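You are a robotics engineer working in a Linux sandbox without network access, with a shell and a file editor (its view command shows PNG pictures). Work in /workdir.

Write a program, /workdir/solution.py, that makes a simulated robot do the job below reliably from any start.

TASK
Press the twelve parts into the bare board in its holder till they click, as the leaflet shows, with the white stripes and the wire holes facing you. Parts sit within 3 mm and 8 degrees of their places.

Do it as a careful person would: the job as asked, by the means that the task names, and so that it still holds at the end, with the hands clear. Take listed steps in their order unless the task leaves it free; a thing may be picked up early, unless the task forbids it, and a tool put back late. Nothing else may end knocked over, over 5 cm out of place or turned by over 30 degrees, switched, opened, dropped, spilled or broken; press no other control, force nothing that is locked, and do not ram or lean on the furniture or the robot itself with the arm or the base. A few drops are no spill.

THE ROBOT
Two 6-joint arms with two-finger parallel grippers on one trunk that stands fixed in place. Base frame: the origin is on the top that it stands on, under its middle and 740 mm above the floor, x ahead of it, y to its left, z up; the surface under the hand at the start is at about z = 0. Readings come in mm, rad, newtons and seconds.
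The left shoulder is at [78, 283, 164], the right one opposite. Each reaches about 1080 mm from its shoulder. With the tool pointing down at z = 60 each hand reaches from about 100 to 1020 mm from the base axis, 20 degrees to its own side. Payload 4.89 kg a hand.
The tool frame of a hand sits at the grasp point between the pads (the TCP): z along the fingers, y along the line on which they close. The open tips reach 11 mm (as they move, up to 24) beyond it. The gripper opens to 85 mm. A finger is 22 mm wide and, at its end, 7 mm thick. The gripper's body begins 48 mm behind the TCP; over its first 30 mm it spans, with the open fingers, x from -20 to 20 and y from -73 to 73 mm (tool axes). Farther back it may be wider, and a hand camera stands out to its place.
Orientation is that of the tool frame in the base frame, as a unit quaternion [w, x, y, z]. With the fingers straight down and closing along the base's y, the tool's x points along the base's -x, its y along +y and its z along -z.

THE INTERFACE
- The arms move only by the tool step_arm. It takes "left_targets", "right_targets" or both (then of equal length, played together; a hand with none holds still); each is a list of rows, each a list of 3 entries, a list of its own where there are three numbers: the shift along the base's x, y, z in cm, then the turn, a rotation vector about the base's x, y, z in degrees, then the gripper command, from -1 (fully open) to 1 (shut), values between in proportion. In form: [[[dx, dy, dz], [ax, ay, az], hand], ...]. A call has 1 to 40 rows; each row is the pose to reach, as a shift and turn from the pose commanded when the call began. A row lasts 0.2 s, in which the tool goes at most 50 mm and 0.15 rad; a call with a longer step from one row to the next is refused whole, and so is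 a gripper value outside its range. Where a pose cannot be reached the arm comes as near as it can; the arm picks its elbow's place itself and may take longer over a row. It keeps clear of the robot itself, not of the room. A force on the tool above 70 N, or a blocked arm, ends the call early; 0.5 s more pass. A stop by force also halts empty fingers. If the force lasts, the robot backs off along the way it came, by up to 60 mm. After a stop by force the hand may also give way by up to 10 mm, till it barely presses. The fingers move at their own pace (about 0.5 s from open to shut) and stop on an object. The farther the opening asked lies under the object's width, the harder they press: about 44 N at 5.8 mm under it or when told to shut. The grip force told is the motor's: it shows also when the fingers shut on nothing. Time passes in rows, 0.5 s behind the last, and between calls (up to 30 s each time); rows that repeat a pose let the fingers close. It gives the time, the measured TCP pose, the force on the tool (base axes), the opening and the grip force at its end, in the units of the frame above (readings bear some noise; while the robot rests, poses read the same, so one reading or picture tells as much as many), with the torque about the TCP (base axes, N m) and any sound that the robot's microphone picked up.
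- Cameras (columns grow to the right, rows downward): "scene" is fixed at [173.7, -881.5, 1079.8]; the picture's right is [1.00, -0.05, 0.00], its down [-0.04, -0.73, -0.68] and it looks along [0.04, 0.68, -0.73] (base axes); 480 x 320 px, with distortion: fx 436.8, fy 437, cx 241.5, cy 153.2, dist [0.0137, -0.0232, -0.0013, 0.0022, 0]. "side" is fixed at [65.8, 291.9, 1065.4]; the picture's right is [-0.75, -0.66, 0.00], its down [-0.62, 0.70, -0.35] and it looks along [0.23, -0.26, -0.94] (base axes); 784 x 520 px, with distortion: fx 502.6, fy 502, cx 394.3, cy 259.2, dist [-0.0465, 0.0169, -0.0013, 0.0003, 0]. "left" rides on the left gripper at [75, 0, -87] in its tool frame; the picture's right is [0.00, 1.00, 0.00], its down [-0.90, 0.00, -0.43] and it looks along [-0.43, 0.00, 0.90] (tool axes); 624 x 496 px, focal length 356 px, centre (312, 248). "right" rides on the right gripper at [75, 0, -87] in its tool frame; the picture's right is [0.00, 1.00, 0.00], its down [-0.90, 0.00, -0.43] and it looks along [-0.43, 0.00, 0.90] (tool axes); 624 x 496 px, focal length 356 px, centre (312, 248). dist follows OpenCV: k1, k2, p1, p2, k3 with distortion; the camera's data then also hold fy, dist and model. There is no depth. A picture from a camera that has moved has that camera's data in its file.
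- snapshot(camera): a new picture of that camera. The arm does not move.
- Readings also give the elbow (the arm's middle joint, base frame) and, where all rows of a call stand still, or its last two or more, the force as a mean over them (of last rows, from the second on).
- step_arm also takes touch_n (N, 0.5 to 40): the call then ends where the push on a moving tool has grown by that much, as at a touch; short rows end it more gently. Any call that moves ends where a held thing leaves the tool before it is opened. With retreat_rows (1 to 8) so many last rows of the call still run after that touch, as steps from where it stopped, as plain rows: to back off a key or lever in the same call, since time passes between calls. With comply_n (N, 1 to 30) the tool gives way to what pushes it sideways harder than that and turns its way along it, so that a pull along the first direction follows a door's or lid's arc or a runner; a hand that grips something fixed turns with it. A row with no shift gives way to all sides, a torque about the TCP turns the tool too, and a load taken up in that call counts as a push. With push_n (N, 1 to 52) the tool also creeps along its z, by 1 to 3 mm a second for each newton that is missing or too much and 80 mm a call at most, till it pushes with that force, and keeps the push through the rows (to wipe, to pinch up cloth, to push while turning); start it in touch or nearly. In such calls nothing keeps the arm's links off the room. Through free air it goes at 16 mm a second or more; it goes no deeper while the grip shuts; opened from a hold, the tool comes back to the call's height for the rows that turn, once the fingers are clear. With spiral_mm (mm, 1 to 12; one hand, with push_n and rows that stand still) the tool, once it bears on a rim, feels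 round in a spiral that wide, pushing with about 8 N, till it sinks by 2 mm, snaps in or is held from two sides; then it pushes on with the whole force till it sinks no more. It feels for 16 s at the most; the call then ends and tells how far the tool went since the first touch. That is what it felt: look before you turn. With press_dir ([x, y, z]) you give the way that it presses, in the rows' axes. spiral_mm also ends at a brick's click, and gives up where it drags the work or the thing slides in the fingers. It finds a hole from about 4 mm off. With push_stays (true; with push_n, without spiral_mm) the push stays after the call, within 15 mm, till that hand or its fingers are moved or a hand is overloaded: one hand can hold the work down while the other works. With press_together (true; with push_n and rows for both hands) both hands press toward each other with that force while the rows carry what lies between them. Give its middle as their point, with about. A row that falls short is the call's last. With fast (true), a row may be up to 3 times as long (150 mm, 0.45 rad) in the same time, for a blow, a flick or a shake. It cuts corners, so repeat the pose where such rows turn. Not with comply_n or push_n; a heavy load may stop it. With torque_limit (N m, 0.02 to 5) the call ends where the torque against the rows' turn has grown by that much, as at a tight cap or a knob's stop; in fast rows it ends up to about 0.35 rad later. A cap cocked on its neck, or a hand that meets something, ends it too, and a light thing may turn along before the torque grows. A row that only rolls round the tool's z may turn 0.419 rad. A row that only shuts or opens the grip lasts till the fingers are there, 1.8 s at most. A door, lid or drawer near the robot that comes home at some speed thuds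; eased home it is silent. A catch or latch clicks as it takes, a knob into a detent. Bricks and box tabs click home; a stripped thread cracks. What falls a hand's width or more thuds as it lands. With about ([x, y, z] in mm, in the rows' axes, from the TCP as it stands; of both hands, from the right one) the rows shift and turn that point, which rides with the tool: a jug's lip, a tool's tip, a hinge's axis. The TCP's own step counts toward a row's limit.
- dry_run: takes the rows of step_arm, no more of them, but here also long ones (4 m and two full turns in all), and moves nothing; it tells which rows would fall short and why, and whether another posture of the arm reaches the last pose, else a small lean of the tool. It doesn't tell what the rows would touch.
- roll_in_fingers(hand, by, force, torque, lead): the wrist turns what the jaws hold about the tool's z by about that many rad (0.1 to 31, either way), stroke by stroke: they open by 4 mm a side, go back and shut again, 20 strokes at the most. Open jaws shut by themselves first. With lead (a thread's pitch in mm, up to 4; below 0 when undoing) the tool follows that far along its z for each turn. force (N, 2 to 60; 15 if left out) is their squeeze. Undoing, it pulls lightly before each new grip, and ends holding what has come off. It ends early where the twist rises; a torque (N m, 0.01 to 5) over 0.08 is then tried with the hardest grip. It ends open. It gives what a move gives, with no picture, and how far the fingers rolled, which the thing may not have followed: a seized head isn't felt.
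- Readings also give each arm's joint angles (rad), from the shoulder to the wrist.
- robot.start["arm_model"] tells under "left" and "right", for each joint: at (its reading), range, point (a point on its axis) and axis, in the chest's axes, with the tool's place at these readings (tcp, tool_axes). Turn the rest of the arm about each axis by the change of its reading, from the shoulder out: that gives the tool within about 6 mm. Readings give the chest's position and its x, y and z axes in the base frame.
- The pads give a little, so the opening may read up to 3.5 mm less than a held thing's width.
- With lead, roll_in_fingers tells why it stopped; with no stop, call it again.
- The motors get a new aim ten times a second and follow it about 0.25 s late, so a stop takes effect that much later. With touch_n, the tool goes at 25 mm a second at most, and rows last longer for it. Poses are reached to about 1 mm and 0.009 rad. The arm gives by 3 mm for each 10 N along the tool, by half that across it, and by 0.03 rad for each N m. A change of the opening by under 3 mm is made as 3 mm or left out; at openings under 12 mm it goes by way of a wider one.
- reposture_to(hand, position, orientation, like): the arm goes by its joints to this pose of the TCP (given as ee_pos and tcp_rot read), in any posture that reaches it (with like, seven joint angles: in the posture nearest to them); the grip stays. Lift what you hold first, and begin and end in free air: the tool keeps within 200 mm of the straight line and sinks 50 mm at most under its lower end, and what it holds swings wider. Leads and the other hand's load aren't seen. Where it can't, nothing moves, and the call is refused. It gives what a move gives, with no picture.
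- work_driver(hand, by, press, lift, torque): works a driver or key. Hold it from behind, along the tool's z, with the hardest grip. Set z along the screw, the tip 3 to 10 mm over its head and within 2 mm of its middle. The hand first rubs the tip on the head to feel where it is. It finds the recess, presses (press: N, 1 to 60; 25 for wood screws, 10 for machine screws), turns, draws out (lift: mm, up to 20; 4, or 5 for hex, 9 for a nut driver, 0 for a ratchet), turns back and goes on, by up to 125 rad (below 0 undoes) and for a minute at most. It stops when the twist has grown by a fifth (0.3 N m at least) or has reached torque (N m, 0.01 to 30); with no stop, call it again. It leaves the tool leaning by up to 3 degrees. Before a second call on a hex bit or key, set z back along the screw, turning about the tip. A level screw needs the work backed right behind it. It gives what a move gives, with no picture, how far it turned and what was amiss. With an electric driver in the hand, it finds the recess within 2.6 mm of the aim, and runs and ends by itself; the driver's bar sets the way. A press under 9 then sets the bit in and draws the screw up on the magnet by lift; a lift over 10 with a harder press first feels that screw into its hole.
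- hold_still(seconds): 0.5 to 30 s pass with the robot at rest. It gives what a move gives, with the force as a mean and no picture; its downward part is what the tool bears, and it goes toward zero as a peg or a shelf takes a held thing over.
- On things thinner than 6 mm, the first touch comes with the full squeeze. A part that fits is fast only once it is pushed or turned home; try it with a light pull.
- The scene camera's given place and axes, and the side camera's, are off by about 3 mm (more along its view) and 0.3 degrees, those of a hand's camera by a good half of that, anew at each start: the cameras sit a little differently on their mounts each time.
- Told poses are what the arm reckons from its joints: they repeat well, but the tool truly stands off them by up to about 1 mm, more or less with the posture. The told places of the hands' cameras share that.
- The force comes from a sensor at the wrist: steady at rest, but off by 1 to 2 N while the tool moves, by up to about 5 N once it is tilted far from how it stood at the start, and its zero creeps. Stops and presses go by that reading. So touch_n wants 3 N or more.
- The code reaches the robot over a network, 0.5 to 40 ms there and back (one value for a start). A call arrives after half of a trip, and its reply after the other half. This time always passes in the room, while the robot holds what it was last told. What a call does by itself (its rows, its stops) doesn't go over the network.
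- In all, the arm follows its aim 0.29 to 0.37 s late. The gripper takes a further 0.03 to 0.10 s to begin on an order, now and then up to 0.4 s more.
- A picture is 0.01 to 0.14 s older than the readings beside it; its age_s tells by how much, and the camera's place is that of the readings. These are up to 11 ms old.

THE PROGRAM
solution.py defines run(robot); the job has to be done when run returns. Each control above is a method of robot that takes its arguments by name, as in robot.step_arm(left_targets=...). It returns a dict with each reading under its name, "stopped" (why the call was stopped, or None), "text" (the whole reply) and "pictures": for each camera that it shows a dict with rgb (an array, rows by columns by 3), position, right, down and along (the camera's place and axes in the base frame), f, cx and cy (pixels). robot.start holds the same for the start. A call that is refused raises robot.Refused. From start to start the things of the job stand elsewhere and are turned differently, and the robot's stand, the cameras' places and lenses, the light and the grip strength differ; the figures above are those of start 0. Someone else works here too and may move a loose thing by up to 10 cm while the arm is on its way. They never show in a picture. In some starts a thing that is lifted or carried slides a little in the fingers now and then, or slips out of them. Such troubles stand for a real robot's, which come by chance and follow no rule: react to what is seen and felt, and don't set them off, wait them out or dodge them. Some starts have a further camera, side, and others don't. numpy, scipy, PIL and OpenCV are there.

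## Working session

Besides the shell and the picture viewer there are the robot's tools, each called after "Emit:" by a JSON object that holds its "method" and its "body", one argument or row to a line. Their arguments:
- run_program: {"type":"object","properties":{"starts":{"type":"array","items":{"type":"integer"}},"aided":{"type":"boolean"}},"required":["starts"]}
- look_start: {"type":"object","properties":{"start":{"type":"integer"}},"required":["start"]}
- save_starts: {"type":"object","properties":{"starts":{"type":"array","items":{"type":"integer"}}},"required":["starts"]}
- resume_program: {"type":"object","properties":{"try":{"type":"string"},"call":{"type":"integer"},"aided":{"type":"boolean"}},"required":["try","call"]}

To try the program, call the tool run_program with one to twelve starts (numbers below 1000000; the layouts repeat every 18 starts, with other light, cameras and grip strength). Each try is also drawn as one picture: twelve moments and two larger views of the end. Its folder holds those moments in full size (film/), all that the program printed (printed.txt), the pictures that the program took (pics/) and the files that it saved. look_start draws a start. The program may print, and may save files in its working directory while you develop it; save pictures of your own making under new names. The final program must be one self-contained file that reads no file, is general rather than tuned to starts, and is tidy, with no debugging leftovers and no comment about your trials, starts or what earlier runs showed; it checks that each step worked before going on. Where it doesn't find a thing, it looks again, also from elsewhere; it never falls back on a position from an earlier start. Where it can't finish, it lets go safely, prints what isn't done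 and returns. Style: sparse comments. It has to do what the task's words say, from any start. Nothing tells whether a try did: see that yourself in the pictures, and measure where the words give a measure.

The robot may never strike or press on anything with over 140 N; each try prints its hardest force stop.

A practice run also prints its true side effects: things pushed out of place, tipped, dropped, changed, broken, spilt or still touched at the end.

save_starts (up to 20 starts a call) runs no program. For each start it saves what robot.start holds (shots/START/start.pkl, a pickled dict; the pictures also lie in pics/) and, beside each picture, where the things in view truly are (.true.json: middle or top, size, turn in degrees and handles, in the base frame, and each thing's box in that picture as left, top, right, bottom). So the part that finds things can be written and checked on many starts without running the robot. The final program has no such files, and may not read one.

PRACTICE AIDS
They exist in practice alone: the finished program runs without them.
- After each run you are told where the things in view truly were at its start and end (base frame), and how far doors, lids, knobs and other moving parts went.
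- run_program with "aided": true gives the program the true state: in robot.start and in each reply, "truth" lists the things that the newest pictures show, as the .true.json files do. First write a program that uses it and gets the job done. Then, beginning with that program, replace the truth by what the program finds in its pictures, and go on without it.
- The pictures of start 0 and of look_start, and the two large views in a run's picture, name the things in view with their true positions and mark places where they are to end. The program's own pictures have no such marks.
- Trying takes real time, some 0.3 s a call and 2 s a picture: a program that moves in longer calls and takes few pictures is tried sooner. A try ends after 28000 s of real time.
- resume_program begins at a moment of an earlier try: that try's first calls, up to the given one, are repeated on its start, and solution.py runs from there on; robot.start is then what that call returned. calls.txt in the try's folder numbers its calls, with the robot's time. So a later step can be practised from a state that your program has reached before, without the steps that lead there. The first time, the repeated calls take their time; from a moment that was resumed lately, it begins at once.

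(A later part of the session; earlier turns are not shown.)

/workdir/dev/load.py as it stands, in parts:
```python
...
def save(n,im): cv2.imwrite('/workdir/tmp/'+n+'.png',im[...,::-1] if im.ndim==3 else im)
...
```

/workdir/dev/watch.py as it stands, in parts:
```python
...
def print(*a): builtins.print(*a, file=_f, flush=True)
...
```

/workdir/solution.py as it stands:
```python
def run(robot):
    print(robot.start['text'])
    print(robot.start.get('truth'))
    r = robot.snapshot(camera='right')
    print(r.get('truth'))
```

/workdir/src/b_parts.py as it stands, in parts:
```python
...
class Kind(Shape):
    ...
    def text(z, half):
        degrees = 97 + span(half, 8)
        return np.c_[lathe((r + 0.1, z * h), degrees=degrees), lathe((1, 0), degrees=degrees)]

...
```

Emit:
{"method": "resume_program", "body": {
  "try": "029_start202",
  "call": 114,
  "aided": true
}}

```text
start 202: the program ran to its end; ended at 218 s after 1 calls; force stops 0; side effects: supply bulk is still touched; picture: runs/030_start202/film.png
truly, at the start (base frame, mm): black capacitor middle [362.0, 409.0, 31.0], turned -104.0 degrees; black capacitor middle [340.0, -367.0, 31.0], turned -158.0 degrees; yellow transformer middle [330.0, 277.0, 27.0], turned -14.0 degrees; heat sink middle [289.0, -241.0, 28.0], turned -68.0 degrees; copper choke middle [256.0, 296.0, 26.0], turned -104.0 degrees; red film capacitor middle [219.0, -270.0, 19.0], turned 22.0 degrees; brown capacitor middle [272.0, 362.0, 23.0], turned -14.0 degrees; brown capacitor middle [315.0, -304.0, 23.0], turned -68.0 degrees; blue relay middle [346.0, 343.0, 21.0], turned -104.0 degrees; blue relay middle [270.0, -396.0, 21.0], turned -68.0 degrees; orange terminal block middle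 [289.0, 428.0, 20.0], turned -104.0 degrees; grey terminal block middle [244.0, -333.0, 20.0], turned -68.0 degrees; leaflet middle [560.0, 71.0, 133.0], turned -97.0 degrees; right parts tray middle [280.0, -318.0, 6.0], turned -68.0 degrees; left parts tray middle [309.0, 352.0, 6.0], turned -104.0 degrees
truly, at the end (base frame, mm): black capacitor middle [358.0, 110.0, 50.0], turned -90.0 degrees; black capacitor middle [357.0, 64.0, 56.0], turned -90.0 degrees; yellow transformer middle [330.0, 277.0, 27.0], turned -14.0 degrees; heat sink middle [289.0, -241.0, 28.0], turned -68.0 degrees; copper choke middle [256.0, 296.0, 26.0], turned -104.0 degrees; red film capacitor middle [219.0, -270.0, 19.0], turned 22.0 degrees; brown capacitor middle [272.0, 362.0, 23.0], turned -14.0 degrees; brown capacitor middle [315.0, -304.0, 23.0], turned -68.0 degrees; blue relay middle [346.0, 343.0, 21.0], turned -104.0 degrees; blue relay middle [270.0, -396.0, 21.0], turned -68.0 degrees; orange terminal block middle [289.0, 428.0, 20.0], turned -104.0 degrees; grey terminal block middle [244.0, -333.0, 20.0], turned -68.0 degrees; leaflet middle [560.0, 71.0, 133.0], turned -97.0 degrees; left parts tray middle [309.0, 352.0, 6.0], turned -104.0 degrees; right parts tray middle [280.0, -318.0, 6.0], turned -68.0 degrees
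3.0], 'size': [420.0, 193.0, 265.0], 'yaw': -97.0, 'tilt': 0, 'foot_top_z': [0.0, 265.0]}, {'name': 'left parts tray', 'centre': [309.0, 352.0, 6.0], 'size': [210.0, 150.0, 11.0], 'yaw': -104.0, 'tilt': 0, 'foot_top_z': [0.0, 11.0]}, {'name': 'right parts tray', 'centre': [280.0, -318.0, 6.0], 'size': [210.0, 150.0, 11.0], 'yaw': -68.0, 'tilt': 0, 'foot_top_z': [0.0, 11.0]}]
[{'name': 'black capacitor', 'centre': [358.0, 110.0, 50.0], 'size': [27.0, 27.0, 49.0], 'yaw': -90.0, 'tilt': 0, 'foot_top_z': [26.0, 75.0]}, {'name': 'black capacitor', 'centre': [357.0, 64.0, 56.0], 'size': [27.0, 27.0, 49.0], 'yaw': -90.0, 'tilt': 1, 'foot_top_z': [31.0, 82.0]}, {'name': 'yellow transformer', 'centre': [330.0, 277.0, 27.0], 'size': [42.0, 34.0, 40.0], 'yaw': -14.0, 'tilt': 0, 'foot_top_z': [7.0, 47.0]}, {'name': 'heat sink', 'centre': [289.0, -241.0, 28.0], 'size': [42.0, 20.0, 42.0], 'yaw': -68.0, 'tilt': 0, 'foot_top_z': [7.0, 49.0]}, {'name': 'copper choke', 'centre': [256.0, 296.0, 26.0], 'size': [32.0, 20.0, 40.0], 'yaw': -104.0, 'tilt': 0, 'foot_top_z': [7.0, 46.0]}, {'name': 'red film capacitor', 'centre': [219.0, -270.0, 19.0], 'size': [27.0, 13.0, 26.0], 'yaw': 22.0, 'tilt': 0, 'foot_top_z': [7.0, 32.0]}, {'name': 'brown capacitor', 'centre': [272.0, 362.0, 23.0], 'size': [18.0, 18.0, 32.0], 'yaw': -14.0, 'tilt': 0, 'foot_top_z': [7.0, 39.0]}, {'name': 'brown capacitor', 'centre': [315.0, -304.0, 23.0], 'size': [18.0, 18.0, 32.0], 'yaw': -68.0, 'tilt': 0, 'foot_top_z': [7.0, 39.0]}, {'name': 'blue relay', 'centre': [346.0, 343.0, 21.0], 'size': [29.0, 16.0, 28.0], 'yaw': -104.0, 'tilt': 0, 'foot_top_z': [7.0, 35.0]}, {'name': 'blue relay', 'centre': [270.0, -396.0, 21.0], 'size': [29.0, 16.0, 28.0], 'yaw': -68.0, 'tilt': 0, 'foot_top_z': [7.0, 35.0]}, {'name': 'orange terminal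 block', 'centre': [289.0, 428.0, 20.0], 'size': [20.0, 14.0, 26.0], 'yaw': -104.0, 'tilt': 0, 'foot_top_z': [7.0, 33.0]}, {'name': 'grey terminal block', 'centre': [244.0, -333.0, 20.0], 'size': [33.0, 14.0, 26.0], 'yaw': -68.0, 'tilt': 0, 'foot_top_z': [7.0, 33.0]}, {'name': 'leaflet', 'centre': [560.0, 71.0, 133.0], 'size': [420.0, 193.0, 265.0], 'yaw': -97.0, 'tilt': 0, 'foot_top_z': [0.0, 265.0]}, {'name': 'left parts tray', 'centre': [309.0, 352.0, 6.0], 'size': [210.0, 150.0, 11.0], 'yaw': -104.0, 'tilt': 0, 'foot_top_z': [0.0, 11.0]}, {'name': 'right parts tray', 'centre': [280.0, -318.0, 6.0], 'size': [210.0, 150.0, 11.0], 'yaw': -68.0, 'tilt': 0, 'foot_top_z': [0.0, 11.0]}]
```

Emit:
{"method": "resume_program", "body": {
  "try": "029_start202",
  "call": 115,
  "aided": true
}}

```text
start 202: the program ran to its end; ended at 236 s after 1 calls; force stops 0; side effects: supply bulk is still touched; picture: runs/031_start202/film.png
truly, at the start (base frame, mm): black capacitor middle [362.0, 409.0, 31.0], turned -104.0 degrees; black capacitor middle [340.0, -367.0, 31.0], turned -158.0 degrees; yellow transformer middle [330.0, 277.0, 27.0], turned -14.0 degrees; heat sink middle [289.0, -241.0, 28.0], turned -68.0 degrees; copper choke middle [256.0, 296.0, 26.0], turned -104.0 degrees; red film capacitor middle [219.0, -270.0, 19.0], turned 22.0 degrees; brown capacitor middle [272.0, 362.0, 23.0], turned -14.0 degrees; brown capacitor middle [315.0, -304.0, 23.0], turned -68.0 degrees; blue relay middle [346.0, 343.0, 21.0], turned -104.0 degrees; blue relay middle [270.0, -396.0, 21.0], turned -68.0 degrees; orange terminal block middle [289.0, 428.0, 20.0], turned -104.0 degrees; grey terminal block middle [244.0, -333.0, 20.0],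 turned -68.0 degrees; leaflet middle [560.0, 71.0, 133.0], turned -97.0 degrees; right parts tray middle [280.0, -318.0, 6.0], turned -68.0 degrees; left parts tray middle [309.0, 352.0, 6.0], turned -104.0 degrees
truly, at the end (base frame, mm): black capacitor middle [358.0, 110.0, 50.0], turned -90.0 degrees; black capacitor middle [359.0, 66.0, 51.0], turned -90.0 degrees; yellow transformer middle [330.0, 277.0, 27.0], turned -14.0 degrees; heat sink middle [289.0, -241.0, 28.0], turned -68.0 degrees; copper choke middle [256.0, 296.0, 26.0], turned -104.0 degrees; red film capacitor middle [219.0, -270.0, 19.0], turned 22.0 degrees; brown capacitor middle [272.0, 362.0, 23.0], turned -14.0 degrees; brown capacitor middle [315.0, -304.0, 23.0], turned -68.0 degrees; blue relay middle [346.0, 343.0, 21.0], turned -104.0 degrees; orange terminal block middle [289.0, 428.0, 20.0], turned -104.0 degrees; grey terminal block middle [244.0, -333.0, 20.0], turned -68.0 degrees; leaflet middle [560.0, 71.0, 133.0], turned -97.0 degrees; left parts tray middle [309.0, 352.0, 6.0], turned -104.0 degrees; right parts tray middle [280.0, -318.0, 6.0], turned -68.0 degrees
3.0], 'size': [420.0, 193.0, 265.0], 'yaw': -97.0, 'tilt': 0, 'foot_top_z': [0.0, 265.0]}, {'name': 'left parts tray', 'centre': [309.0, 352.0, 6.0], 'size': [210.0, 150.0, 11.0], 'yaw': -104.0, 'tilt': 0, 'foot_top_z': [0.0, 11.0]}, {'name': 'right parts tray', 'centre': [280.0, -318.0, 6.0], 'size': [210.0, 150.0, 11.0], 'yaw': -68.0, 'tilt': 0, 'foot_top_z': [0.0, 11.0]}]
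[{'name': 'black capacitor', 'centre': [358.0, 110.0, 50.0], 'size': [27.0, 27.0, 49.0], 'yaw': -90.0, 'tilt': 0, 'foot_top_z': [26.0, 75.0]}, {'name': 'black capacitor', 'centre': [359.0, 66.0, 51.0], 'size': [27.0, 27.0, 49.0], 'yaw': -90.0, 'tilt': 3, 'foot_top_z': [26.0, 77.0]}, {'name': 'yellow transformer', 'centre': [330.0, 277.0, 27.0], 'size': [42.0, 34.0, 40.0], 'yaw': -14.0, 'tilt': 0, 'foot_top_z': [7.0, 47.0]}, {'name': 'heat sink', 'centre': [289.0, -241.0, 28.0], 'size': [42.0, 20.0, 42.0], 'yaw': -68.0, 'tilt': 0, 'foot_top_z': [7.0, 49.0]}, {'name': 'copper choke', 'centre': [256.0, 296.0, 26.0], 'size': [32.0, 20.0, 40.0], 'yaw': -104.0, 'tilt': 0, 'foot_top_z': [7.0, 46.0]}, {'name': 'red film capacitor', 'centre': [219.0, -270.0, 19.0], 'size': [27.0, 13.0, 26.0], 'yaw': 22.0, 'tilt': 0, 'foot_top_z': [7.0, 32.0]}, {'name': 'brown capacitor', 'centre': [272.0, 362.0, 23.0], 'size': [18.0, 18.0, 32.0], 'yaw': -14.0, 'tilt': 0, 'foot_top_z': [7.0, 39.0]}, {'name': 'brown capacitor', 'centre': [315.0, -304.0, 23.0], 'size': [18.0, 18.0, 32.0], 'yaw': -68.0, 'tilt': 0, 'foot_top_z': [7.0, 39.0]}, {'name': 'blue relay', 'centre': [346.0, 343.0, 21.0], 'size': [29.0, 16.0, 28.0], 'yaw': -104.0, 'tilt': 0, 'foot_top_z': [7.0, 35.0]}, {'name': 'blue relay', 'centre': [270.0, -396.0, 21.0], 'size': [29.0, 16.0, 28.0], 'yaw': -68.0, 'tilt': 0, 'foot_top_z': [7.0, 35.0]}, {'name': 'orange terminal block', 'centre': [289.0, 428.0, 20.0], 'size': [20.0, 14.0, 26.0], 'yaw': -104.0, 'tilt': 0, 'foot_top_z': [7.0, 33.0]}, {'name': 'grey terminal block', 'centre': [244.0, -333.0, 20.0], 'size': [33.0, 14.0, 26.0], 'yaw': -68.0, 'tilt': 0, 'foot_top_z': [7.0, 33.0]}, {'name': 'leaflet', 'centre': [560.0, 71.0, 133.0], 'size': [420.0, 193.0, 265.0], 'yaw': -97.0, 'tilt':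 0, 'foot_top_z': [0.0, 265.0]}, {'name': 'left parts tray', 'centre': [309.0, 352.0, 6.0], 'size': [210.0, 150.0, 11.0], 'yaw': -104.0, 'tilt': 0, 'foot_top_z': [0.0, 11.0]}, {'name': 'right parts tray', 'centre': [280.0, -318.0, 6.0], 'size': [210.0, 150.0, 11.0], 'yaw': -68.0, 'tilt': 0, 'foot_top_z': [0.0, 11.0]}]
```

```bash
cd /workdir && for r in 030 031; do grep -v "^\[{'name" runs/${r}_start202/printed.txt | cut -c1-900; echo ------; done
```

```text
time_s: 218.1
left_ee_pos: [389.9, 420.0, 339.8]
left_tcp_rot: [-0.003, -0.001, 1.0, -0.003]
left_wrist_force: [-0.1, -0.5, 0.2]
left_mean force: [0.01, -0.47, 0.25]
left_wrist_torque: [0.06, -0.01, -0.01]
left_opening: 37.2
left_finger_force: 0.1
left_joint angles: [-0.421, -0.457, 0.0, 1.934, 1.47, 1.567, -0.419]
left_elbow: [-108.0, 336.9, 545.0]
right_ee_pos: [357.8, 64.0, 83.3]
right_tcp_rot: [0.003, 0.873, -0.488, -0.003]
right_wrist_force: [0.1, 0.2, 0.1]
right_mean force: [0.11, 0.32, -0.01]
right_wrist_torque: [-0.03, -0.01, -0.01]
right_opening: 26.7
right_finger_force: 30.5
right_joint angles: [0.78, 0.342, 0.0, 1.881, 2.217, 1.567, -1.342]
right_elbow: [157.0, -314.8, 563.9]
right joints allow a turn about the tool's z of: [4.363, -1.571]
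chest position: [-0.2, -0.0, 163.9]
chest axes: [[1.0, 0.0, 0.0], [0.0, 1.0, 0.0], [0.0, 0.0, 1.0]]
head pan, tilt: [0.119, 1.127]
------
time_s: 235.6
left_ee_pos: [389.8, 420.0, 339.8]
left_tcp_rot: [-0.003, -0.001, 1.0, -0.003]
left_wrist_force: [-0.1, -0.4, 0.2]
left_mean force: [0.0, -0.43, 0.21]
left_wrist_torque: [0.04, -0.02, -0.02]
left_opening: 37.2
left_finger_force: 0.1
left_joint angles: [-0.421, -0.457, 0.0, 1.934, 1.47, 1.567, -0.419]
left_elbow: [-108.0, 336.9, 545.0]
right_ee_pos: [359.3, 66.8, 77.9]
right_tcp_rot: [0.021, 0.878, -0.479, -0.001]
right_wrist_force: [-12.5, -8.4, 11.0]
right_mean force: [-0.29, -0.3, 7.4]
right_wrist_torque: [-0.32, 0.6, 0.03]
right_opening: 26.4
right_finger_force: 30.5
right_joint angles: [0.787, 0.37, 0.0, 1.848, 2.176, 1.581, -1.354]
right_elbow: [164.0, -305.8, 559.9]
right joints allow a turn about the tool's z of: [4.363, -1.571]
the right tool went since the first touch: [1.1, 2.7, -0.4]
chest position: [-0.2, -0.0, 163.9]
chest axes: [[1.0, 0.0, 0.0001], [0.0, 1.0, 0.0], [-0.0001, 0.0, 1.0]]
head pan, tilt: [0.119, 1.127]
------
```

Emit:
{"method": "resume_program", "body": {
  "try": "029_start202",
  "call": 116,
  "aided": false
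}}

```text
start 202: the program ran to its end; ended at 237 s after 1 calls; force stops 0; side effects: supply bulk is still touched; picture: runs/032_start202/film.png
truly, at the start (base frame, mm): black capacitor middle [362.0, 409.0, 31.0], turned -104.0 degrees; black capacitor middle [340.0, -367.0, 31.0], turned -158.0 degrees; yellow transformer middle [330.0, 277.0, 27.0], turned -14.0 degrees; heat sink middle [289.0, -241.0, 28.0], turned -68.0 degrees; copper choke middle [256.0, 296.0, 26.0], turned -104.0 degrees; red film capacitor middle [219.0, -270.0, 19.0], turned 22.0 degrees; brown capacitor middle [272.0, 362.0, 23.0], turned -14.0 degrees; brown capacitor middle [315.0, -304.0, 23.0], turned -68.0 degrees; blue relay middle [346.0, 343.0, 21.0], turned -104.0 degrees; blue relay middle [270.0, -396.0, 21.0], turned -68.0 degrees; orange terminal block middle [289.0, 428.0, 20.0], turned -104.0 degrees; grey terminal block middle [244.0, -333.0, 20.0], turned -68.0 degrees; leaflet middle [560.0, 71.0, 133.0], turned -97.0 degrees; right parts tray middle [280.0, -318.0, 6.0], turned -68.0 degrees; left parts tray middle [309.0, 352.0, 6.0], turned -104.0 degrees
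truly, at the end (base frame, mm): black capacitor middle [358.0, 110.0, 50.0], turned -90.0 degrees; black capacitor middle [360.0, 66.0, 55.0], turned -90.0 degrees; yellow transformer middle [330.0, 277.0, 27.0], turned -14.0 degrees; heat sink middle [289.0, -241.0, 28.0], turned -68.0 degrees; copper choke middle [256.0, 296.0, 26.0], turned -104.0 degrees; red film capacitor middle [219.0, -270.0, 19.0], turned 22.0 degrees; brown capacitor middle [272.0, 362.0, 23.0], turned -14.0 degrees; brown capacitor middle [315.0, -304.0, 23.0], turned -68.0 degrees; blue relay middle [346.0, 343.0, 21.0], turned -104.0 degrees; orange terminal block middle [289.0, 428.0, 20.0], turned -104.0 degrees; grey terminal block middle [244.0, -333.0, 20.0], turned -68.0 degrees; leaflet middle [560.0, 71.0, 133.0], turned -97.0 degrees; left parts tray middle [309.0, 352.0, 6.0], turned -104.0 degrees; right parts tray middle [280.0, -318.0, 6.0], turned -68.0 degrees
time_s: 236.8
left_ee_pos: [389.9, 420.0, 339.8]
left_tcp_rot: [-0.003, -0.001, 1.0, -0.003]
left_wrist_force: [0.1, -0.6, 0.4]
left_wrist_torque: [0.06, 0.01, -0.01]
left_opening: 37.2
left_finger_force: 0.0
left_joint angles: [-0.421, -0.457, 0.0, 1.934, 1.47, 1.567, -0.419]
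left_elbow: [-108.0, 337.1, 544.9]
right_ee_pos: [360.3, 67.4, 81.3]
right_tcp_rot: [0.02, 0.878, -0.479, 0.001]
right_wrist_force: [2.3, 0.5, 6.1]
right_wrist_torque: [0.02, -0.06, -0.03]
right_opening: 26.4
right_finger_force: 31.6
right_joint angles: [0.789, 0.367, 0.0, 1.845, 2.173, 1.583, -1.354]
right_elbow: [162.0, -306.9, 560.9]
right joints allow a turn about the tool's z of: [4.363, -1.571]
chest position: [-0.2, -0.0, 163.9]
chest axes: [[1.0, 0.0, 0.0001], [0.0, 1.0, 0.0], [-0.0001, 0.0, 1.0]]
head pan, tilt: [0.119, 1.127]
stopped in row 4 (right hand): the force on the tool changed by as much as was asked; the commanded pose now lies on the row's line, as far along as the tool got
None
None
```

```bash
cd /workdir && cat dev/watch.py | head -80; grep -h -i -o "\(sank\|spiral\|gave up\|drag\|slid[a-z]*\).\{0,100\}" runs/0{1,2}*/printed.txt | sed 's/[-0-9.]\+/N/g' | sort | uniq -c | sort -rn | head -20
```

```text
import builtins
_f = open('dev.txt', 'w')
def print(*a): builtins.print(*a, file=_f, flush=True)
class Spy:
    def __init__(s, robot):
        s.robot = robot; s.start = robot.start; s.Refused = robot.Refused; s.log = []; s.tag = ''; s.truth = robot.start.get('truth'); s.n = 0; s.time = 0
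    def __getattr__(s, name):
        def call(**kw):
            r = getattr(s.robot, name)(**kw); s.n += 1; s.time = r.get('time_s', s.time)
            if name == 'snapshot':
                s.truth = r.get('truth'); h = kw['camera']; p = dict(r['pictures'][h]); p['png'] = cv2.imencode('.png', p.pop('rgb'))[1]
                s.log.append(dict(tag=s.tag, hand=h, pic=p, read=s.last, truth=s.truth, n=s.n))
            elif name == 'dry_run':
                if 'fall short' in r['text']: print('   dry', r['text'][:130])
            else:
                s.last = {k: v for k, v in r.items() if k not in ('pictures', 'text', 'truth')}
                ex = [l for l in r['text'].split('\n') if not l.startswith(('left_', 'right_', 'chest', 'time_s', 'head pan', 'hardest press', 'stops so far')) and 'joints allow' not in l and 'sank and bears' not in l and 'since the first' not in l and l != 'heard: snap']
                if ex: print('   !!', s.n, round(s.time), ex)
            return r
        return call


import zlib, traceback
DROP = 0.0
def brief(T): return '[%.0f %.0f %.0f] yaw %.0f tilt %.0f' % (*T[:3, 3], heading(T), tilt(T))
_settle, _search, _any = settle, search, find_any_way_up
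LAST = {}
def settle(kind, views, start, doubt, *a):
    s, T = _settle(kind, views, start, doubt, *a); LAST.update(score=s, d=T[:3, 3] - start[:3, 3], a=angle(T, start)); return s, T
def search(shape, views, poses, doubt, tries, apart=8):
    r = _search(shape, views, poses, doubt, tries, apart)
    if apart < 8: print('     tile', *['%.2f %s' % (s, apply(T, shape.middle).round()) for s, T in r[:2]])
    return r
def find_any_way_up(kind, views, middle):
    s, T = _any(kind, views, middle); LAST['any'] = '%.2f v%d' % (s, len(views)); return s, T
Plain = Job
class Job(Plain):
    def __init__(s, robot):
        super().__init__(robot); s.spy = robot; robot.job = s; s.rng = np.random.default_rng(zlib.crc32(robot.start['pictures']['left']['rgb'].tobytes())); s.drops = 0
    def truth(s, part, T=None):
        c = apply(part.pose if T is None else T, part.kind.middle)
        for l in s.spy.log[::-1][:30]:
            t = [t for t in l['truth'] or [] if t['name'] == part.name and norm(t['centre'] - c) < 40]
            if t:
                t = min(t, key=lambda t: norm(t['centre'] - c)); P = part.pose if T is None else T
                return t['centre'] - c, (t['yaw'] - heading(P) + 180) % 360 - 180, t['tilt'] - tilt(P)
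        return np.full(3, 99.), 0, 0
    def err(s, part, T=None):
        d, a, t = s.truth(part, T)
        if part.kind.front is None: a = (a + 90) % 180 - 90
        return 'err %s yaw %.1f tilt %.1f' % (d.round(1), a, t)
    def last(s): return 's %.2f d %s a %.1f' % (LAST['score'], LAST['d'].round(1), LAST['a'])
    def tagged(s, tag, f, *a, **extra):
        old, s.spy.tag, n = s.spy.tag, tag, len(s.spy.log)
        try: return f(*a)
        finally:
            s.spy.tag = old
            for l in s.spy.log[n:]:
                if l['tag'] == tag: l.update(extra)
    def overview(s): return s.tagged('over', super().overview)
    def measure_board(s, arm, near):
        s.tagged('board', super().measure_board, arm, near); print('board', arm.side, arm.board[:2, 3], '%.2f' % heading(arm.board))
    def find_furniture(s, views):
        super().find_furniture(views); print('trays', [brief(T) for T in s.bench.trays], 'leaflet', None if s.bench.leaflet is None else brief(s.bench.leaflet))
    def take_stock(s):
        s.tagged('tray', super().take_stock); print('stock', len(s.bench.parts), dict(s.missing()), 'call', s.spy.n, 't', round(s.spy.time))
        for p in s.bench.parts:
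            d, a, t = s.truth(p)
            if p.state == 'loose' and (tilt(p.pose) > .1 or norm(d) > 3.3 or abs(a if p.kind.front is not None else (a + 90) % 180 - 90) > 3): print('   STOCK', p.name, brief(p.pose), s.err(p))
    def hunt(s, name, hints):
        print('   hunt', name, np.round(hints).tolist()); return s.tagged('hunt', super().hunt, name, hints, name=name)
    def examine(s, part):
        r = s.tagged('exam', super().examine, part, name=part.name); print('     exam', r, LAST.get('any'), brief(part.pose), s.err(part), 'call', s.spy.n); return r
    def set_down(s, part, goal):
        n = s.spy.n; super().set_down(part, goal); print('   set_down', s.spy.n - n)
    def choose(s, name, goals):
        t0 = time.process_time(); part, plan = super().choose(name, goals)
        print('==', name, plan.arm.side, 'w %.0f+%.0f lean %.0f>%.0f cost %.1f' % (plan.width, plan.slack, 180 - tilt(part.pose @ plan.grasp), 180 - tilt(plan.goal @ plan.grasp), plan.cost),
              '' if any(plan.goal is g for g in goals) else 'DETOUR ' + brief(plan.goal), 'call', s.spy.n, 't', round(s.spy.time), 'cpu %.0f' % (time.process_time() - t0))
        return part, plan
```

```bash
cd /workdir && cat > tmp/common_probe.py <<'EOF'
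import numpy as np
def show(tag, r):
    t = [l for l in r['text'].split('\n') if l.startswith(('right_ee', 'right_wrist_f', 'right_mean', 'stopped', 'heard', 'the right', 'time_s', 'right_open'))]
    print(tag, ' | '.join(t))
def cap(robot):
    r = robot.snapshot(camera='right')
    print('   ', [(t['centre'], t['tilt']) for t in r.get('truth') or [] if t['name'] == 'black capacitor' and t['centre'][1] < 90])
def mv(robot, d, n=3, **o):
    return robot.step_arm(right_targets=[[list(np.array(d) / 10), [0, 0, 0], 1]] * n, **o)
EOF
cat tmp/common_probe.py > solution.py; cat >> solution.py <<'EOF'
def run(robot):
    p = np.array(robot.start['right_ee_pos'])
    r = mv(robot, [357.8 - p[0], 64 - p[1], 0]); show('back', r); cap(robot)
    r = mv(robot, [0, 0, 0], 8, push_n=42, press_dir=[0, 0, -1]); show('push', r); cap(robot)
EOF
```

```text
(no output)
```

Emit:
{"method": "resume_program", "body": {
  "try": "029_start202",
  "call": 115,
  "aided": true
}}

```text
start 202: the program ran to its end; ended at 239 s after 4 calls; force stops 0; side effects: supply bulk is still touched; picture: runs/033_start202/film.png
truly, at the start (base frame, mm): black capacitor middle [362.0, 409.0, 31.0], turned -104.0 degrees; black capacitor middle [340.0, -367.0, 31.0], turned -158.0 degrees; yellow transformer middle [330.0, 277.0, 27.0], turned -14.0 degrees; heat sink middle [289.0, -241.0, 28.0], turned -68.0 degrees; copper choke middle [256.0, 296.0, 26.0], turned -104.0 degrees; red film capacitor middle [219.0, -270.0, 19.0], turned 22.0 degrees; brown capacitor middle [272.0, 362.0, 23.0], turned -14.0 degrees; brown capacitor middle [315.0, -304.0, 23.0], turned -68.0 degrees; blue relay middle [346.0, 343.0, 21.0], turned -104.0 degrees; blue relay middle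 [270.0, -396.0, 21.0], turned -68.0 degrees; orange terminal block middle [289.0, 428.0, 20.0], turned -104.0 degrees; grey terminal block middle [244.0, -333.0, 20.0], turned -68.0 degrees; leaflet middle [560.0, 71.0, 133.0], turned -97.0 degrees; right parts tray middle [280.0, -318.0, 6.0], turned -68.0 degrees; left parts tray middle [309.0, 352.0, 6.0], turned -104.0 degrees
truly, at the end (base frame, mm): black capacitor middle [358.0, 110.0, 50.0], turned -90.0 degrees; black capacitor middle [358.0, 64.0, 50.0], turned -90.0 degrees; yellow transformer middle [330.0, 277.0, 27.0], turned -14.0 degrees; heat sink middle [289.0, -241.0, 28.0], turned -68.0 degrees; copper choke middle [256.0, 296.0, 26.0], turned -104.0 degrees; red film capacitor middle [219.0, -270.0, 19.0], turned 22.0 degrees; brown capacitor middle [272.0, 362.0, 23.0], turned -14.0 degrees; brown capacitor middle [315.0, -304.0, 23.0], turned -68.0 degrees; blue relay middle [346.0, 343.0, 21.0], turned -104.0 degrees; orange terminal block middle [289.0, 428.0, 20.0], turned -104.0 degrees; grey terminal block middle [244.0, -333.0, 20.0], turned -68.0 degrees; leaflet middle [560.0, 71.0, 133.0], turned -97.0 degrees; left parts tray middle [309.0, 352.0, 6.0], turned -104.0 degrees; right parts tray middle [280.0, -318.0, 6.0], turned -68.0 degrees
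back time_s: 236.9 | right_ee_pos: [359.2, 66.3, 77.9] | right_wrist_force: [-9.9, -1.8, 8.5] | right_mean force: [-10.06, -2.01, 8.72] | right_opening: 26.4
    [([359.0, 65.0, 51.0], 3)]
push time_s: 239.2 | right_ee_pos: [358.5, 65.2, 70.4] | right_wrist_force: [-18.0, -9.7, 35.9] | right_mean force: [-16.38, -9.19, 32.33] | right_opening: 26.4 | heard: snap
    [([358.0, 64.0, 50.0], 1)]
```

```bash
cd /workdir && cat tmp/common_probe.py > solution.py; cat >> solution.py <<'EOF'
def run(robot):
    p0 = np.array(robot.start['right_ee_pos'])
    for off in ([7, 0], [-7, 0], [0, 0.7], [7, 3]):
        p = np.array(robot.snapshot(camera='right').get('right_ee_pos', p0)) if False else None
        r = mv(robot, [0, 0, 0]); p = np.array(r['right_ee_pos'])
        r = mv(robot, p0 + [off[0], off[1], 0] - p); show('at %s' % off, r); above = np.array(r['right_ee_pos'])
        r = mv(robot, [0, 0, 0], 3, push_n=30, press_dir=[0, 0, -1], spiral_mm=4); show('spiral', r); cap(robot)
        if 'snap' in r['text']: break
        p = np.array(r['right_ee_pos'])
        r = mv(robot, [0, 0, 0]); show('still', r)
        r = mv(robot, [0, 0, p0[2] - p[2] + 1]); show('up', r); cap(robot)
EOF
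```

```text
(no output)
```

Emit:
{"method": "resume_program", "body": {
  "try": "029_start202",
  "call": 114,
  "aided": true
}}

```text
start 202: the program ran to its end; ended at 273 s after 18 calls; force stops 0; side effects: supply bulk is still touched; picture: runs/034_start202/film.png
truly, at the start (base frame, mm): black capacitor middle [362.0, 409.0, 31.0], turned -104.0 degrees; black capacitor middle [340.0, -367.0, 31.0], turned -158.0 degrees; yellow transformer middle [330.0, 277.0, 27.0], turned -14.0 degrees; heat sink middle [289.0, -241.0, 28.0], turned -68.0 degrees; copper choke middle [256.0, 296.0, 26.0], turned -104.0 degrees; red film capacitor middle [219.0, -270.0, 19.0], turned 22.0 degrees; brown capacitor middle [272.0, 362.0, 23.0], turned -14.0 degrees; brown capacitor middle [315.0, -304.0, 23.0], turned -68.0 degrees; blue relay middle [346.0, 343.0, 21.0], turned -104.0 degrees; blue relay middle [270.0, -396.0, 21.0], turned -68.0 degrees; orange terminal block middle [289.0, 428.0, 20.0], turned -104.0 degrees; grey terminal block middle [244.0, -333.0, 20.0], turned -68.0 degrees; leaflet middle [560.0, 71.0, 133.0], turned -97.0 degrees; right parts tray middle [280.0, -318.0, 6.0], turned -68.0 degrees; left parts tray middle [309.0, 352.0, 6.0], turned -104.0 degrees
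truly, at the end (base frame, mm): black capacitor middle [358.0, 110.0, 50.0], turned -90.0 degrees; black capacitor middle [358.0, 64.0, 50.0], turned -90.0 degrees; yellow transformer middle [330.0, 277.0, 27.0], turned -14.0 degrees; heat sink middle [289.0, -241.0, 28.0], turned -68.0 degrees; copper choke middle [256.0, 296.0, 26.0], turned -104.0 degrees; red film capacitor middle [219.0, -270.0, 19.0], turned 22.0 degrees; brown capacitor middle [272.0, 362.0, 23.0], turned -14.0 degrees; brown capacitor middle [315.0, -304.0, 23.0], turned -68.0 degrees; blue relay middle [346.0, 343.0, 21.0], turned -104.0 degrees; orange terminal block middle [289.0, 428.0, 20.0], turned -104.0 degrees; grey terminal block middle [244.0, -333.0, 20.0], turned -68.0 degrees; leaflet middle [560.0, 71.0, 133.0], turned -97.0 degrees; left parts tray middle [309.0, 352.0, 6.0], turned -104.0 degrees; right parts tray middle [280.0, -318.0, 6.0], turned -68.0 degrees
at [7, 0] time_s: 220.7 | right_ee_pos: [365.1, 63.1, 83.0] | right_wrist_force: [-0.4, 0.2, -0.4] | right_mean force: [-0.09, 0.29, -0.48] | right_opening: 26.7
spiral time_s: 237.9 | right_ee_pos: [365.4, 64.1, 81.8] | right_wrist_force: [-2.2, 1.2, 7.5] | right_mean force: [-0.05, 0.14, 7.48] | right_opening: 26.7 | the right tool went since the first touch: [0.3, 0.8, -0.1]
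    [([365.0, 64.0, 55.0], 1)]
still time_s: 239.2 | right_ee_pos: [365.4, 64.1, 81.8] | right_wrist_force: [-2.3, 1.3, 7.5] | right_mean force: [-2.13, 1.34, 7.54] | right_opening: 26.7
up time_s: 240.5 | right_ee_pos: [366.2, 63.0, 81.4] | right_wrist_force: [-0.7, 0.9, 3.1] | right_mean force: [-0.55, 1.03, 2.9] | right_opening: 26.4
    [([366.0, 63.0, 55.0], 1)]
at [-7, 0] time_s: 243.1 | right_ee_pos: [350.6, 64.2, 83.8] | right_wrist_force: [0.1, 0.3, -0.4] | right_mean force: [0.19, 0.25, -0.44] | right_opening: 26.4
spiral time_s: 260.6 | right_ee_pos: [351.1, 64.4, 81.5] | right_wrist_force: [-0.3, 1.5, 6.6] | right_mean force: [-0.02, 0.21, 7.33] | right_opening: 26.4 | the right tool went since the first touch: [0.4, 0.4, 0.0]
    [([351.0, 64.0, 55.0], 1)]
still time_s: 261.9 | right_ee_pos: [351.1, 64.4, 81.5] | right_wrist_force: [-0.9, 2.4, 6.5] | right_mean force: [-0.6, 1.78, 6.6] | right_opening: 26.4
up time_s: 263.1 | right_ee_pos: [350.7, 63.5, 82.3] | right_wrist_force: [-0.1, 0.3, -0.4] | right_mean force: [0.17, 0.67, 0.64] | right_opening: 26.4
    [([350.0, 63.0, 55.0], 1)]
at [0, 0.7] time_s: 265.7 | right_ee_pos: [358.4, 64.2, 82.8] | right_wrist_force: [-0.2, 0.3, -0.5] | right_mean force: [-0.04, 0.3, -0.58] | right_opening: 26.4
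spiral time_s: 272.9 | right_ee_pos: [357.5, 63.7, 77.0] | right_wrist_force: [-0.3, 0.8, 2.5] | right_mean force: [0.17, -0.11, 7.68] | right_opening: 26.7 | the right tool went since the first touch: [-0.9, -0.8, -1.2] | heard: snap | stopped in row 3 (right hand): it sank and bears again, or is held from two sides; the commanded pose is now the measured one
    [([358.0, 64.0, 50.0], 0)]
```

```bash
cd /workdir && cat runs/033_start202/printed.txt; echo ----; cat runs/034_start202/printed.txt
```

```text
back time_s: 236.9 | right_ee_pos: [359.2, 66.3, 77.9] | right_wrist_force: [-9.9, -1.8, 8.5] | right_mean force: [-10.06, -2.01, 8.72] | right_opening: 26.4
    [([359.0, 65.0, 51.0], 3)]
push time_s: 239.2 | right_ee_pos: [358.5, 65.2, 70.4] | right_wrist_force: [-18.0, -9.7, 35.9] | right_mean force: [-16.38, -9.19, 32.33] | right_opening: 26.4 | heard: snap
    [([358.0, 64.0, 50.0], 1)]
----
at [7, 0] time_s: 220.7 | right_ee_pos: [365.1, 63.1, 83.0] | right_wrist_force: [-0.4, 0.2, -0.4] | right_mean force: [-0.09, 0.29, -0.48] | right_opening: 26.7
spiral time_s: 237.9 | right_ee_pos: [365.4, 64.1, 81.8] | right_wrist_force: [-2.2, 1.2, 7.5] | right_mean force: [-0.05, 0.14, 7.48] | right_opening: 26.7 | the right tool went since the first touch: [0.3, 0.8, -0.1]
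    [([365.0, 64.0, 55.0], 1)]
still time_s: 239.2 | right_ee_pos: [365.4, 64.1, 81.8] | right_wrist_force: [-2.3, 1.3, 7.5] | right_mean force: [-2.13, 1.34, 7.54] | right_opening: 26.7
up time_s: 240.5 | right_ee_pos: [366.2, 63.0, 81.4] | right_wrist_force: [-0.7, 0.9, 3.1] | right_mean force: [-0.55, 1.03, 2.9] | right_opening: 26.4
    [([366.0, 63.0, 55.0], 1)]
at [-7, 0] time_s: 243.1 | right_ee_pos: [350.6, 64.2, 83.8] | right_wrist_force: [0.1, 0.3, -0.4] | right_mean force: [0.19, 0.25, -0.44] | right_opening: 26.4
spiral time_s: 260.6 | right_ee_pos: [351.1, 64.4, 81.5] | right_wrist_force: [-0.3, 1.5, 6.6] | right_mean force: [-0.02, 0.21, 7.33] | right_opening: 26.4 | the right tool went since the first touch: [0.4, 0.4, 0.0]
    [([351.0, 64.0, 55.0], 1)]
still time_s: 261.9 | right_ee_pos: [351.1, 64.4, 81.5] | right_wrist_force: [-0.9, 2.4, 6.5] | right_mean force: [-0.6, 1.78, 6.6] | right_opening: 26.4
up time_s: 263.1 | right_ee_pos: [350.7, 63.5, 82.3] | right_wrist_force: [-0.1, 0.3, -0.4] | right_mean force: [0.17, 0.67, 0.64] | right_opening: 26.4
    [([350.0, 63.0, 55.0], 1)]
at [0, 0.7] time_s: 265.7 | right_ee_pos: [358.4, 64.2, 82.8] | right_wrist_force: [-0.2, 0.3, -0.5] | right_mean force: [-0.04, 0.3, -0.58] | right_opening: 26.4
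spiral time_s: 272.9 | right_ee_pos: [357.5, 63.7, 77.0] | right_wrist_force: [-0.3, 0.8, 2.5] | right_mean force: [0.17, -0.11, 7.68] | right_opening: 26.7 | the right tool went since the first touch: [-0.9, -0.8, -1.2] | heard: snap | stopped in row 3 (right hand): it sank and bears again, or is held from two sides; the commanded pose is now the measured one
    [([358.0, 64.0, 50.0], 0)]
```

```bash
cd /workdir && cp tmp/good_029.py solution.py && python - <<'EOF'
import glob,os,json
import numpy as np
d='runs/029_start203/'
calls=[l.split() for l in open(d+'calls.txt')]
snaps=[c for c in calls if c[3]=='snapshot']
pics=sorted(os.path.basename(p)[:-4] for p in glob.glob(d+'pics/*.png') if not os.path.basename(p).startswith('000'))
pics.sort(key=lambda s:int(s.split('_')[0]))
print(len(snaps),len(pics))
print(json.load(open(d+'pics/'+pics[0]+'.json')).keys())
out=[]
for c,p in zip(snaps,pics):
    j=json.load(open(d+'pics/'+p+'.json'))
    out.append('%s:%s:%s'%(c[0],p,np.round(j['position']).astype(int).tolist()))
print(' '.join(out[22:150]).replace(', ',','))
EOF
```

```text
188 188
dict_keys(['position', 'right', 'down', 'along', 'f', 'cx', 'cy', 'age_s'])
117:142_right:[382,38,200] 123:149_right:[383,34,226] 129:155_left:[316,245,170] 135:162_left:[356,87,170] 141:169_left:[356,87,201] 147:175_right:[262,-320,184] 159:189_right:[370,-379,442] 162:192_right:[339,-199,441] 165:195_right:[370,19,441] 168:198_right:[340,242,441] 173:204_left:[370,421,440] 178:209_right:[135,-251,249] 183:215_right:[316,-429,218] 191:223_right:[278,-158,219] 196:229_left:[230,321,247] 199:232_left:[372,221,246] 204:237_left:[372,421,246] 209:243_right:[227,-249,276] 212:246_right:[301,-300,276] 217:252_right:[302,-194,275] 220:255_right:[241,-283,191] 223:258_right:[346,-356,190] 228:264_right:[345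,-209,190] 231:267_right:[427,-207,131] 234:270_right:[276,-159,132] 237:273_right:[217,-355,185] 240:276_right:[364,-405,131] 243:280_right:[176,-322,197] 246:283_right:[216,-352,197] 251:288_right:[252,-205,162] 254:291_right:[336,-268,125] 257:295_right:[169,-189,125] 260:298_right:[92,-212,148] 265:303_right:[225,-345,183] 273:312_right:[321,-404,105] 279:318_right:[498,-337,107] 287:327_right:[341,-260,179] 290:330_right:[447,-332,180] 295:335_right:[446,-186,179] 298:338_right:[518,-222,145] 301:341_right:[375,-137,120] 304:344_right:[321,-296,145] 307:348_right:[465,-383,121] 311:352_right:[534,-375,49] 319:361_right:[296,-253,180] 327:369_right:[204,-248,196] 330:372_right:[310,-321,196] 335:377_right:[309,-174,196] 338:381_right:[389,-173,139] 341:384_right:[239,-124,138] 344:387_right:[158,-226,190] 347:390_right:[326,-370,139] 353:397_right:[305,-175,171] 365:409_right:[370,-379,441] 368:412_right:[340,-199,442] 371:415_right:[370,20,441] 374:418_right:[339,240,441] 379:424_left:[370,421,440] 384:429_right:[135,-250,248] 389:434_right:[314,-430,218] 397:442_right:[280,-158,219] 402:448_left:[230,322,247] 405:451_left:[371,222,247] 410:456_left:[372,421,246] 413:459_left:[306,-53,305] 416:462_left:[382,-106,304] 421:468_left:[382,-2,304] 424:471_left:[300,-63,206] 427:474_left:[407,-136,206] 432:479_left:[406,11,206] 435:482_left:[487,12,148] 438:485_left:[335,61,147] 441:488_left:[257,-108,147] 446:494_right:[424,-186,149] 450:498_right:[523,-46,127] 458:506_right:[336,-264,172] 467:516_right:[204,-247,196] 470:519_right:[310,-321,197] 475:524_right:[308,-174,198] 478:527_right:[390,-173,138] 481:530_right:[238,-124,137] 484:533_right:[158,-224,191] 487:536_right:[328,-370,139] 491:541_right:[258,-317,179] 503:553_right:[370,-378,441] 506:556_right:[340,-200,441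] 509:559_right:[370,20,441] 512:562_right:[340,241,441] 517:567_left:[370,421,440] 522:573_right:[134,-250,248] 527:578_right:[314,-429,218] 535:586_right:[278,-158,219] 540:591_left:[229,321,247] 543:594_left:[372,222,247] 548:599_left:[371,421,246] 553:605_right:[225,-246,276] 556:608_right:[302,-299,276] 561:613_right:[300,-194,277] 564:616_right:[227,-257,187] 567:619_right:[332,-332,188] 572:624_right:[331,-184,189] 575:627_right:[413,-183,130] 578:630_right:[260,-135,130] 581:634_right:[224,-355,182] 584:637_right:[349,-381,128] 588:641_right:[356,-254,181] 601:654_right:[331,-255,173] 611:665_right:[371,-379,441] 614:668_right:[340,-200,442] 617:671_right:[370,20,441] 620:674_right:[340,240,441] 625:679_left:[370,421,440] 630:684_right:[133,-251,247] 635:689_right:[314,-429,218] 648:702_left:[230,321,246] 651:706_left:[372,223,246] 656:711_left:[372,421,246] 661:716_right:[249,-258,277] 664:719_right:[324,-311,276] 669:724_right:[324,-205,276] 672:727_right:[230,-260,193] 675:730_right:[336,-333,192] 680:735_right:[335,-185,192] 683:738_right:[416,-186,134] 686:742_right:[263,-138,134] 689:745_right:[227,-356,187] 692:748_right:[352,-382,133] 696:752_right:[348,-256,181]
```

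```bash
cd /workdir && python - <<'EOF'
from PIL import Image, ImageDraw
d='runs/029_start203/pics/'
n=['175_right','220','255_right','303_right','318_right','352_right','361_right','397_right','471_left','498_right','506_right','541_right','616_right','641_right','654_right','752_right']
n=[k for k in n if '_' in k]
im=Image.new('RGB',(4*416,4*331))
for i,k in enumerate(n):
    a=Image.open(d+k+'.png').resize((416,331)); ImageDraw.Draw(a).text((4,4),k,fill='yellow'); im.paste(a,(i%4*416,i//4*331))
im.save('tmp/m203.png')
EOF
sed -n '147,158p;353,364p;491,502p;588,610p' runs/029_start203/calls.txt | tr '\n' ';'
```

```text
147 277.9 s snapshot;148 280.6 s step_arm;149 282.0 s step_arm;150 283.6 s step_arm;151 283.6 s dry_run;152 284.8 s step_arm;153 286.2 s step_arm;154 289.4 s step_arm;155 289.4 s dry_run;156 291.6 s step_arm;157 291.7 s dry_run;158 296.4 s step_arm;353 673.5 s snapshot;354 676.3 s step_arm;355 677.7 s step_arm;356 679.3 s step_arm;357 679.3 s dry_run;358 682.4 s step_arm;359 683.8 s step_arm;360 686.8 s step_arm;361 686.8 s dry_run;362 689.0 s step_arm;363 689.0 s dry_run;364 694.2 s step_arm;491 958.1 s snapshot;492 960.9 s step_arm;493 962.3 s step_arm;494 963.8 s step_arm;495 963.9 s dry_run;496 965.1 s step_arm;497 966.7 s step_arm;498 969.8 s step_arm;499 969.9 s dry_run;500 972.0 s step_arm;501 972.1 s dry_run;502 976.7 s step_arm;588 1146.0 s snapshot;589 1148.7 s step_arm;590 1150.1 s step_arm;591 1151.7 s step_arm;592 1151.7 s dry_run;593 1156.3 s step_arm;594 1156.3 s dry_run;595 1160.7 s step_arm;596 1162.3 s step_arm;597 1162.4 s dry_run;598 1166.7 s step_arm;599 1166.8 s dry_run;600 1171.0 s step_arm;601 1171.0 s snapshot;602 1172.3 s step_arm;603 1173.8 s step_arm;604 1175.6 s step_arm;605 1177.0 s step_arm;606 1178.7 s step_arm;607 1178.8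 s dry_run;608 1181.3 s step_arm;609 1181.4 s dry_run;610 1185.0 s step_arm;
```

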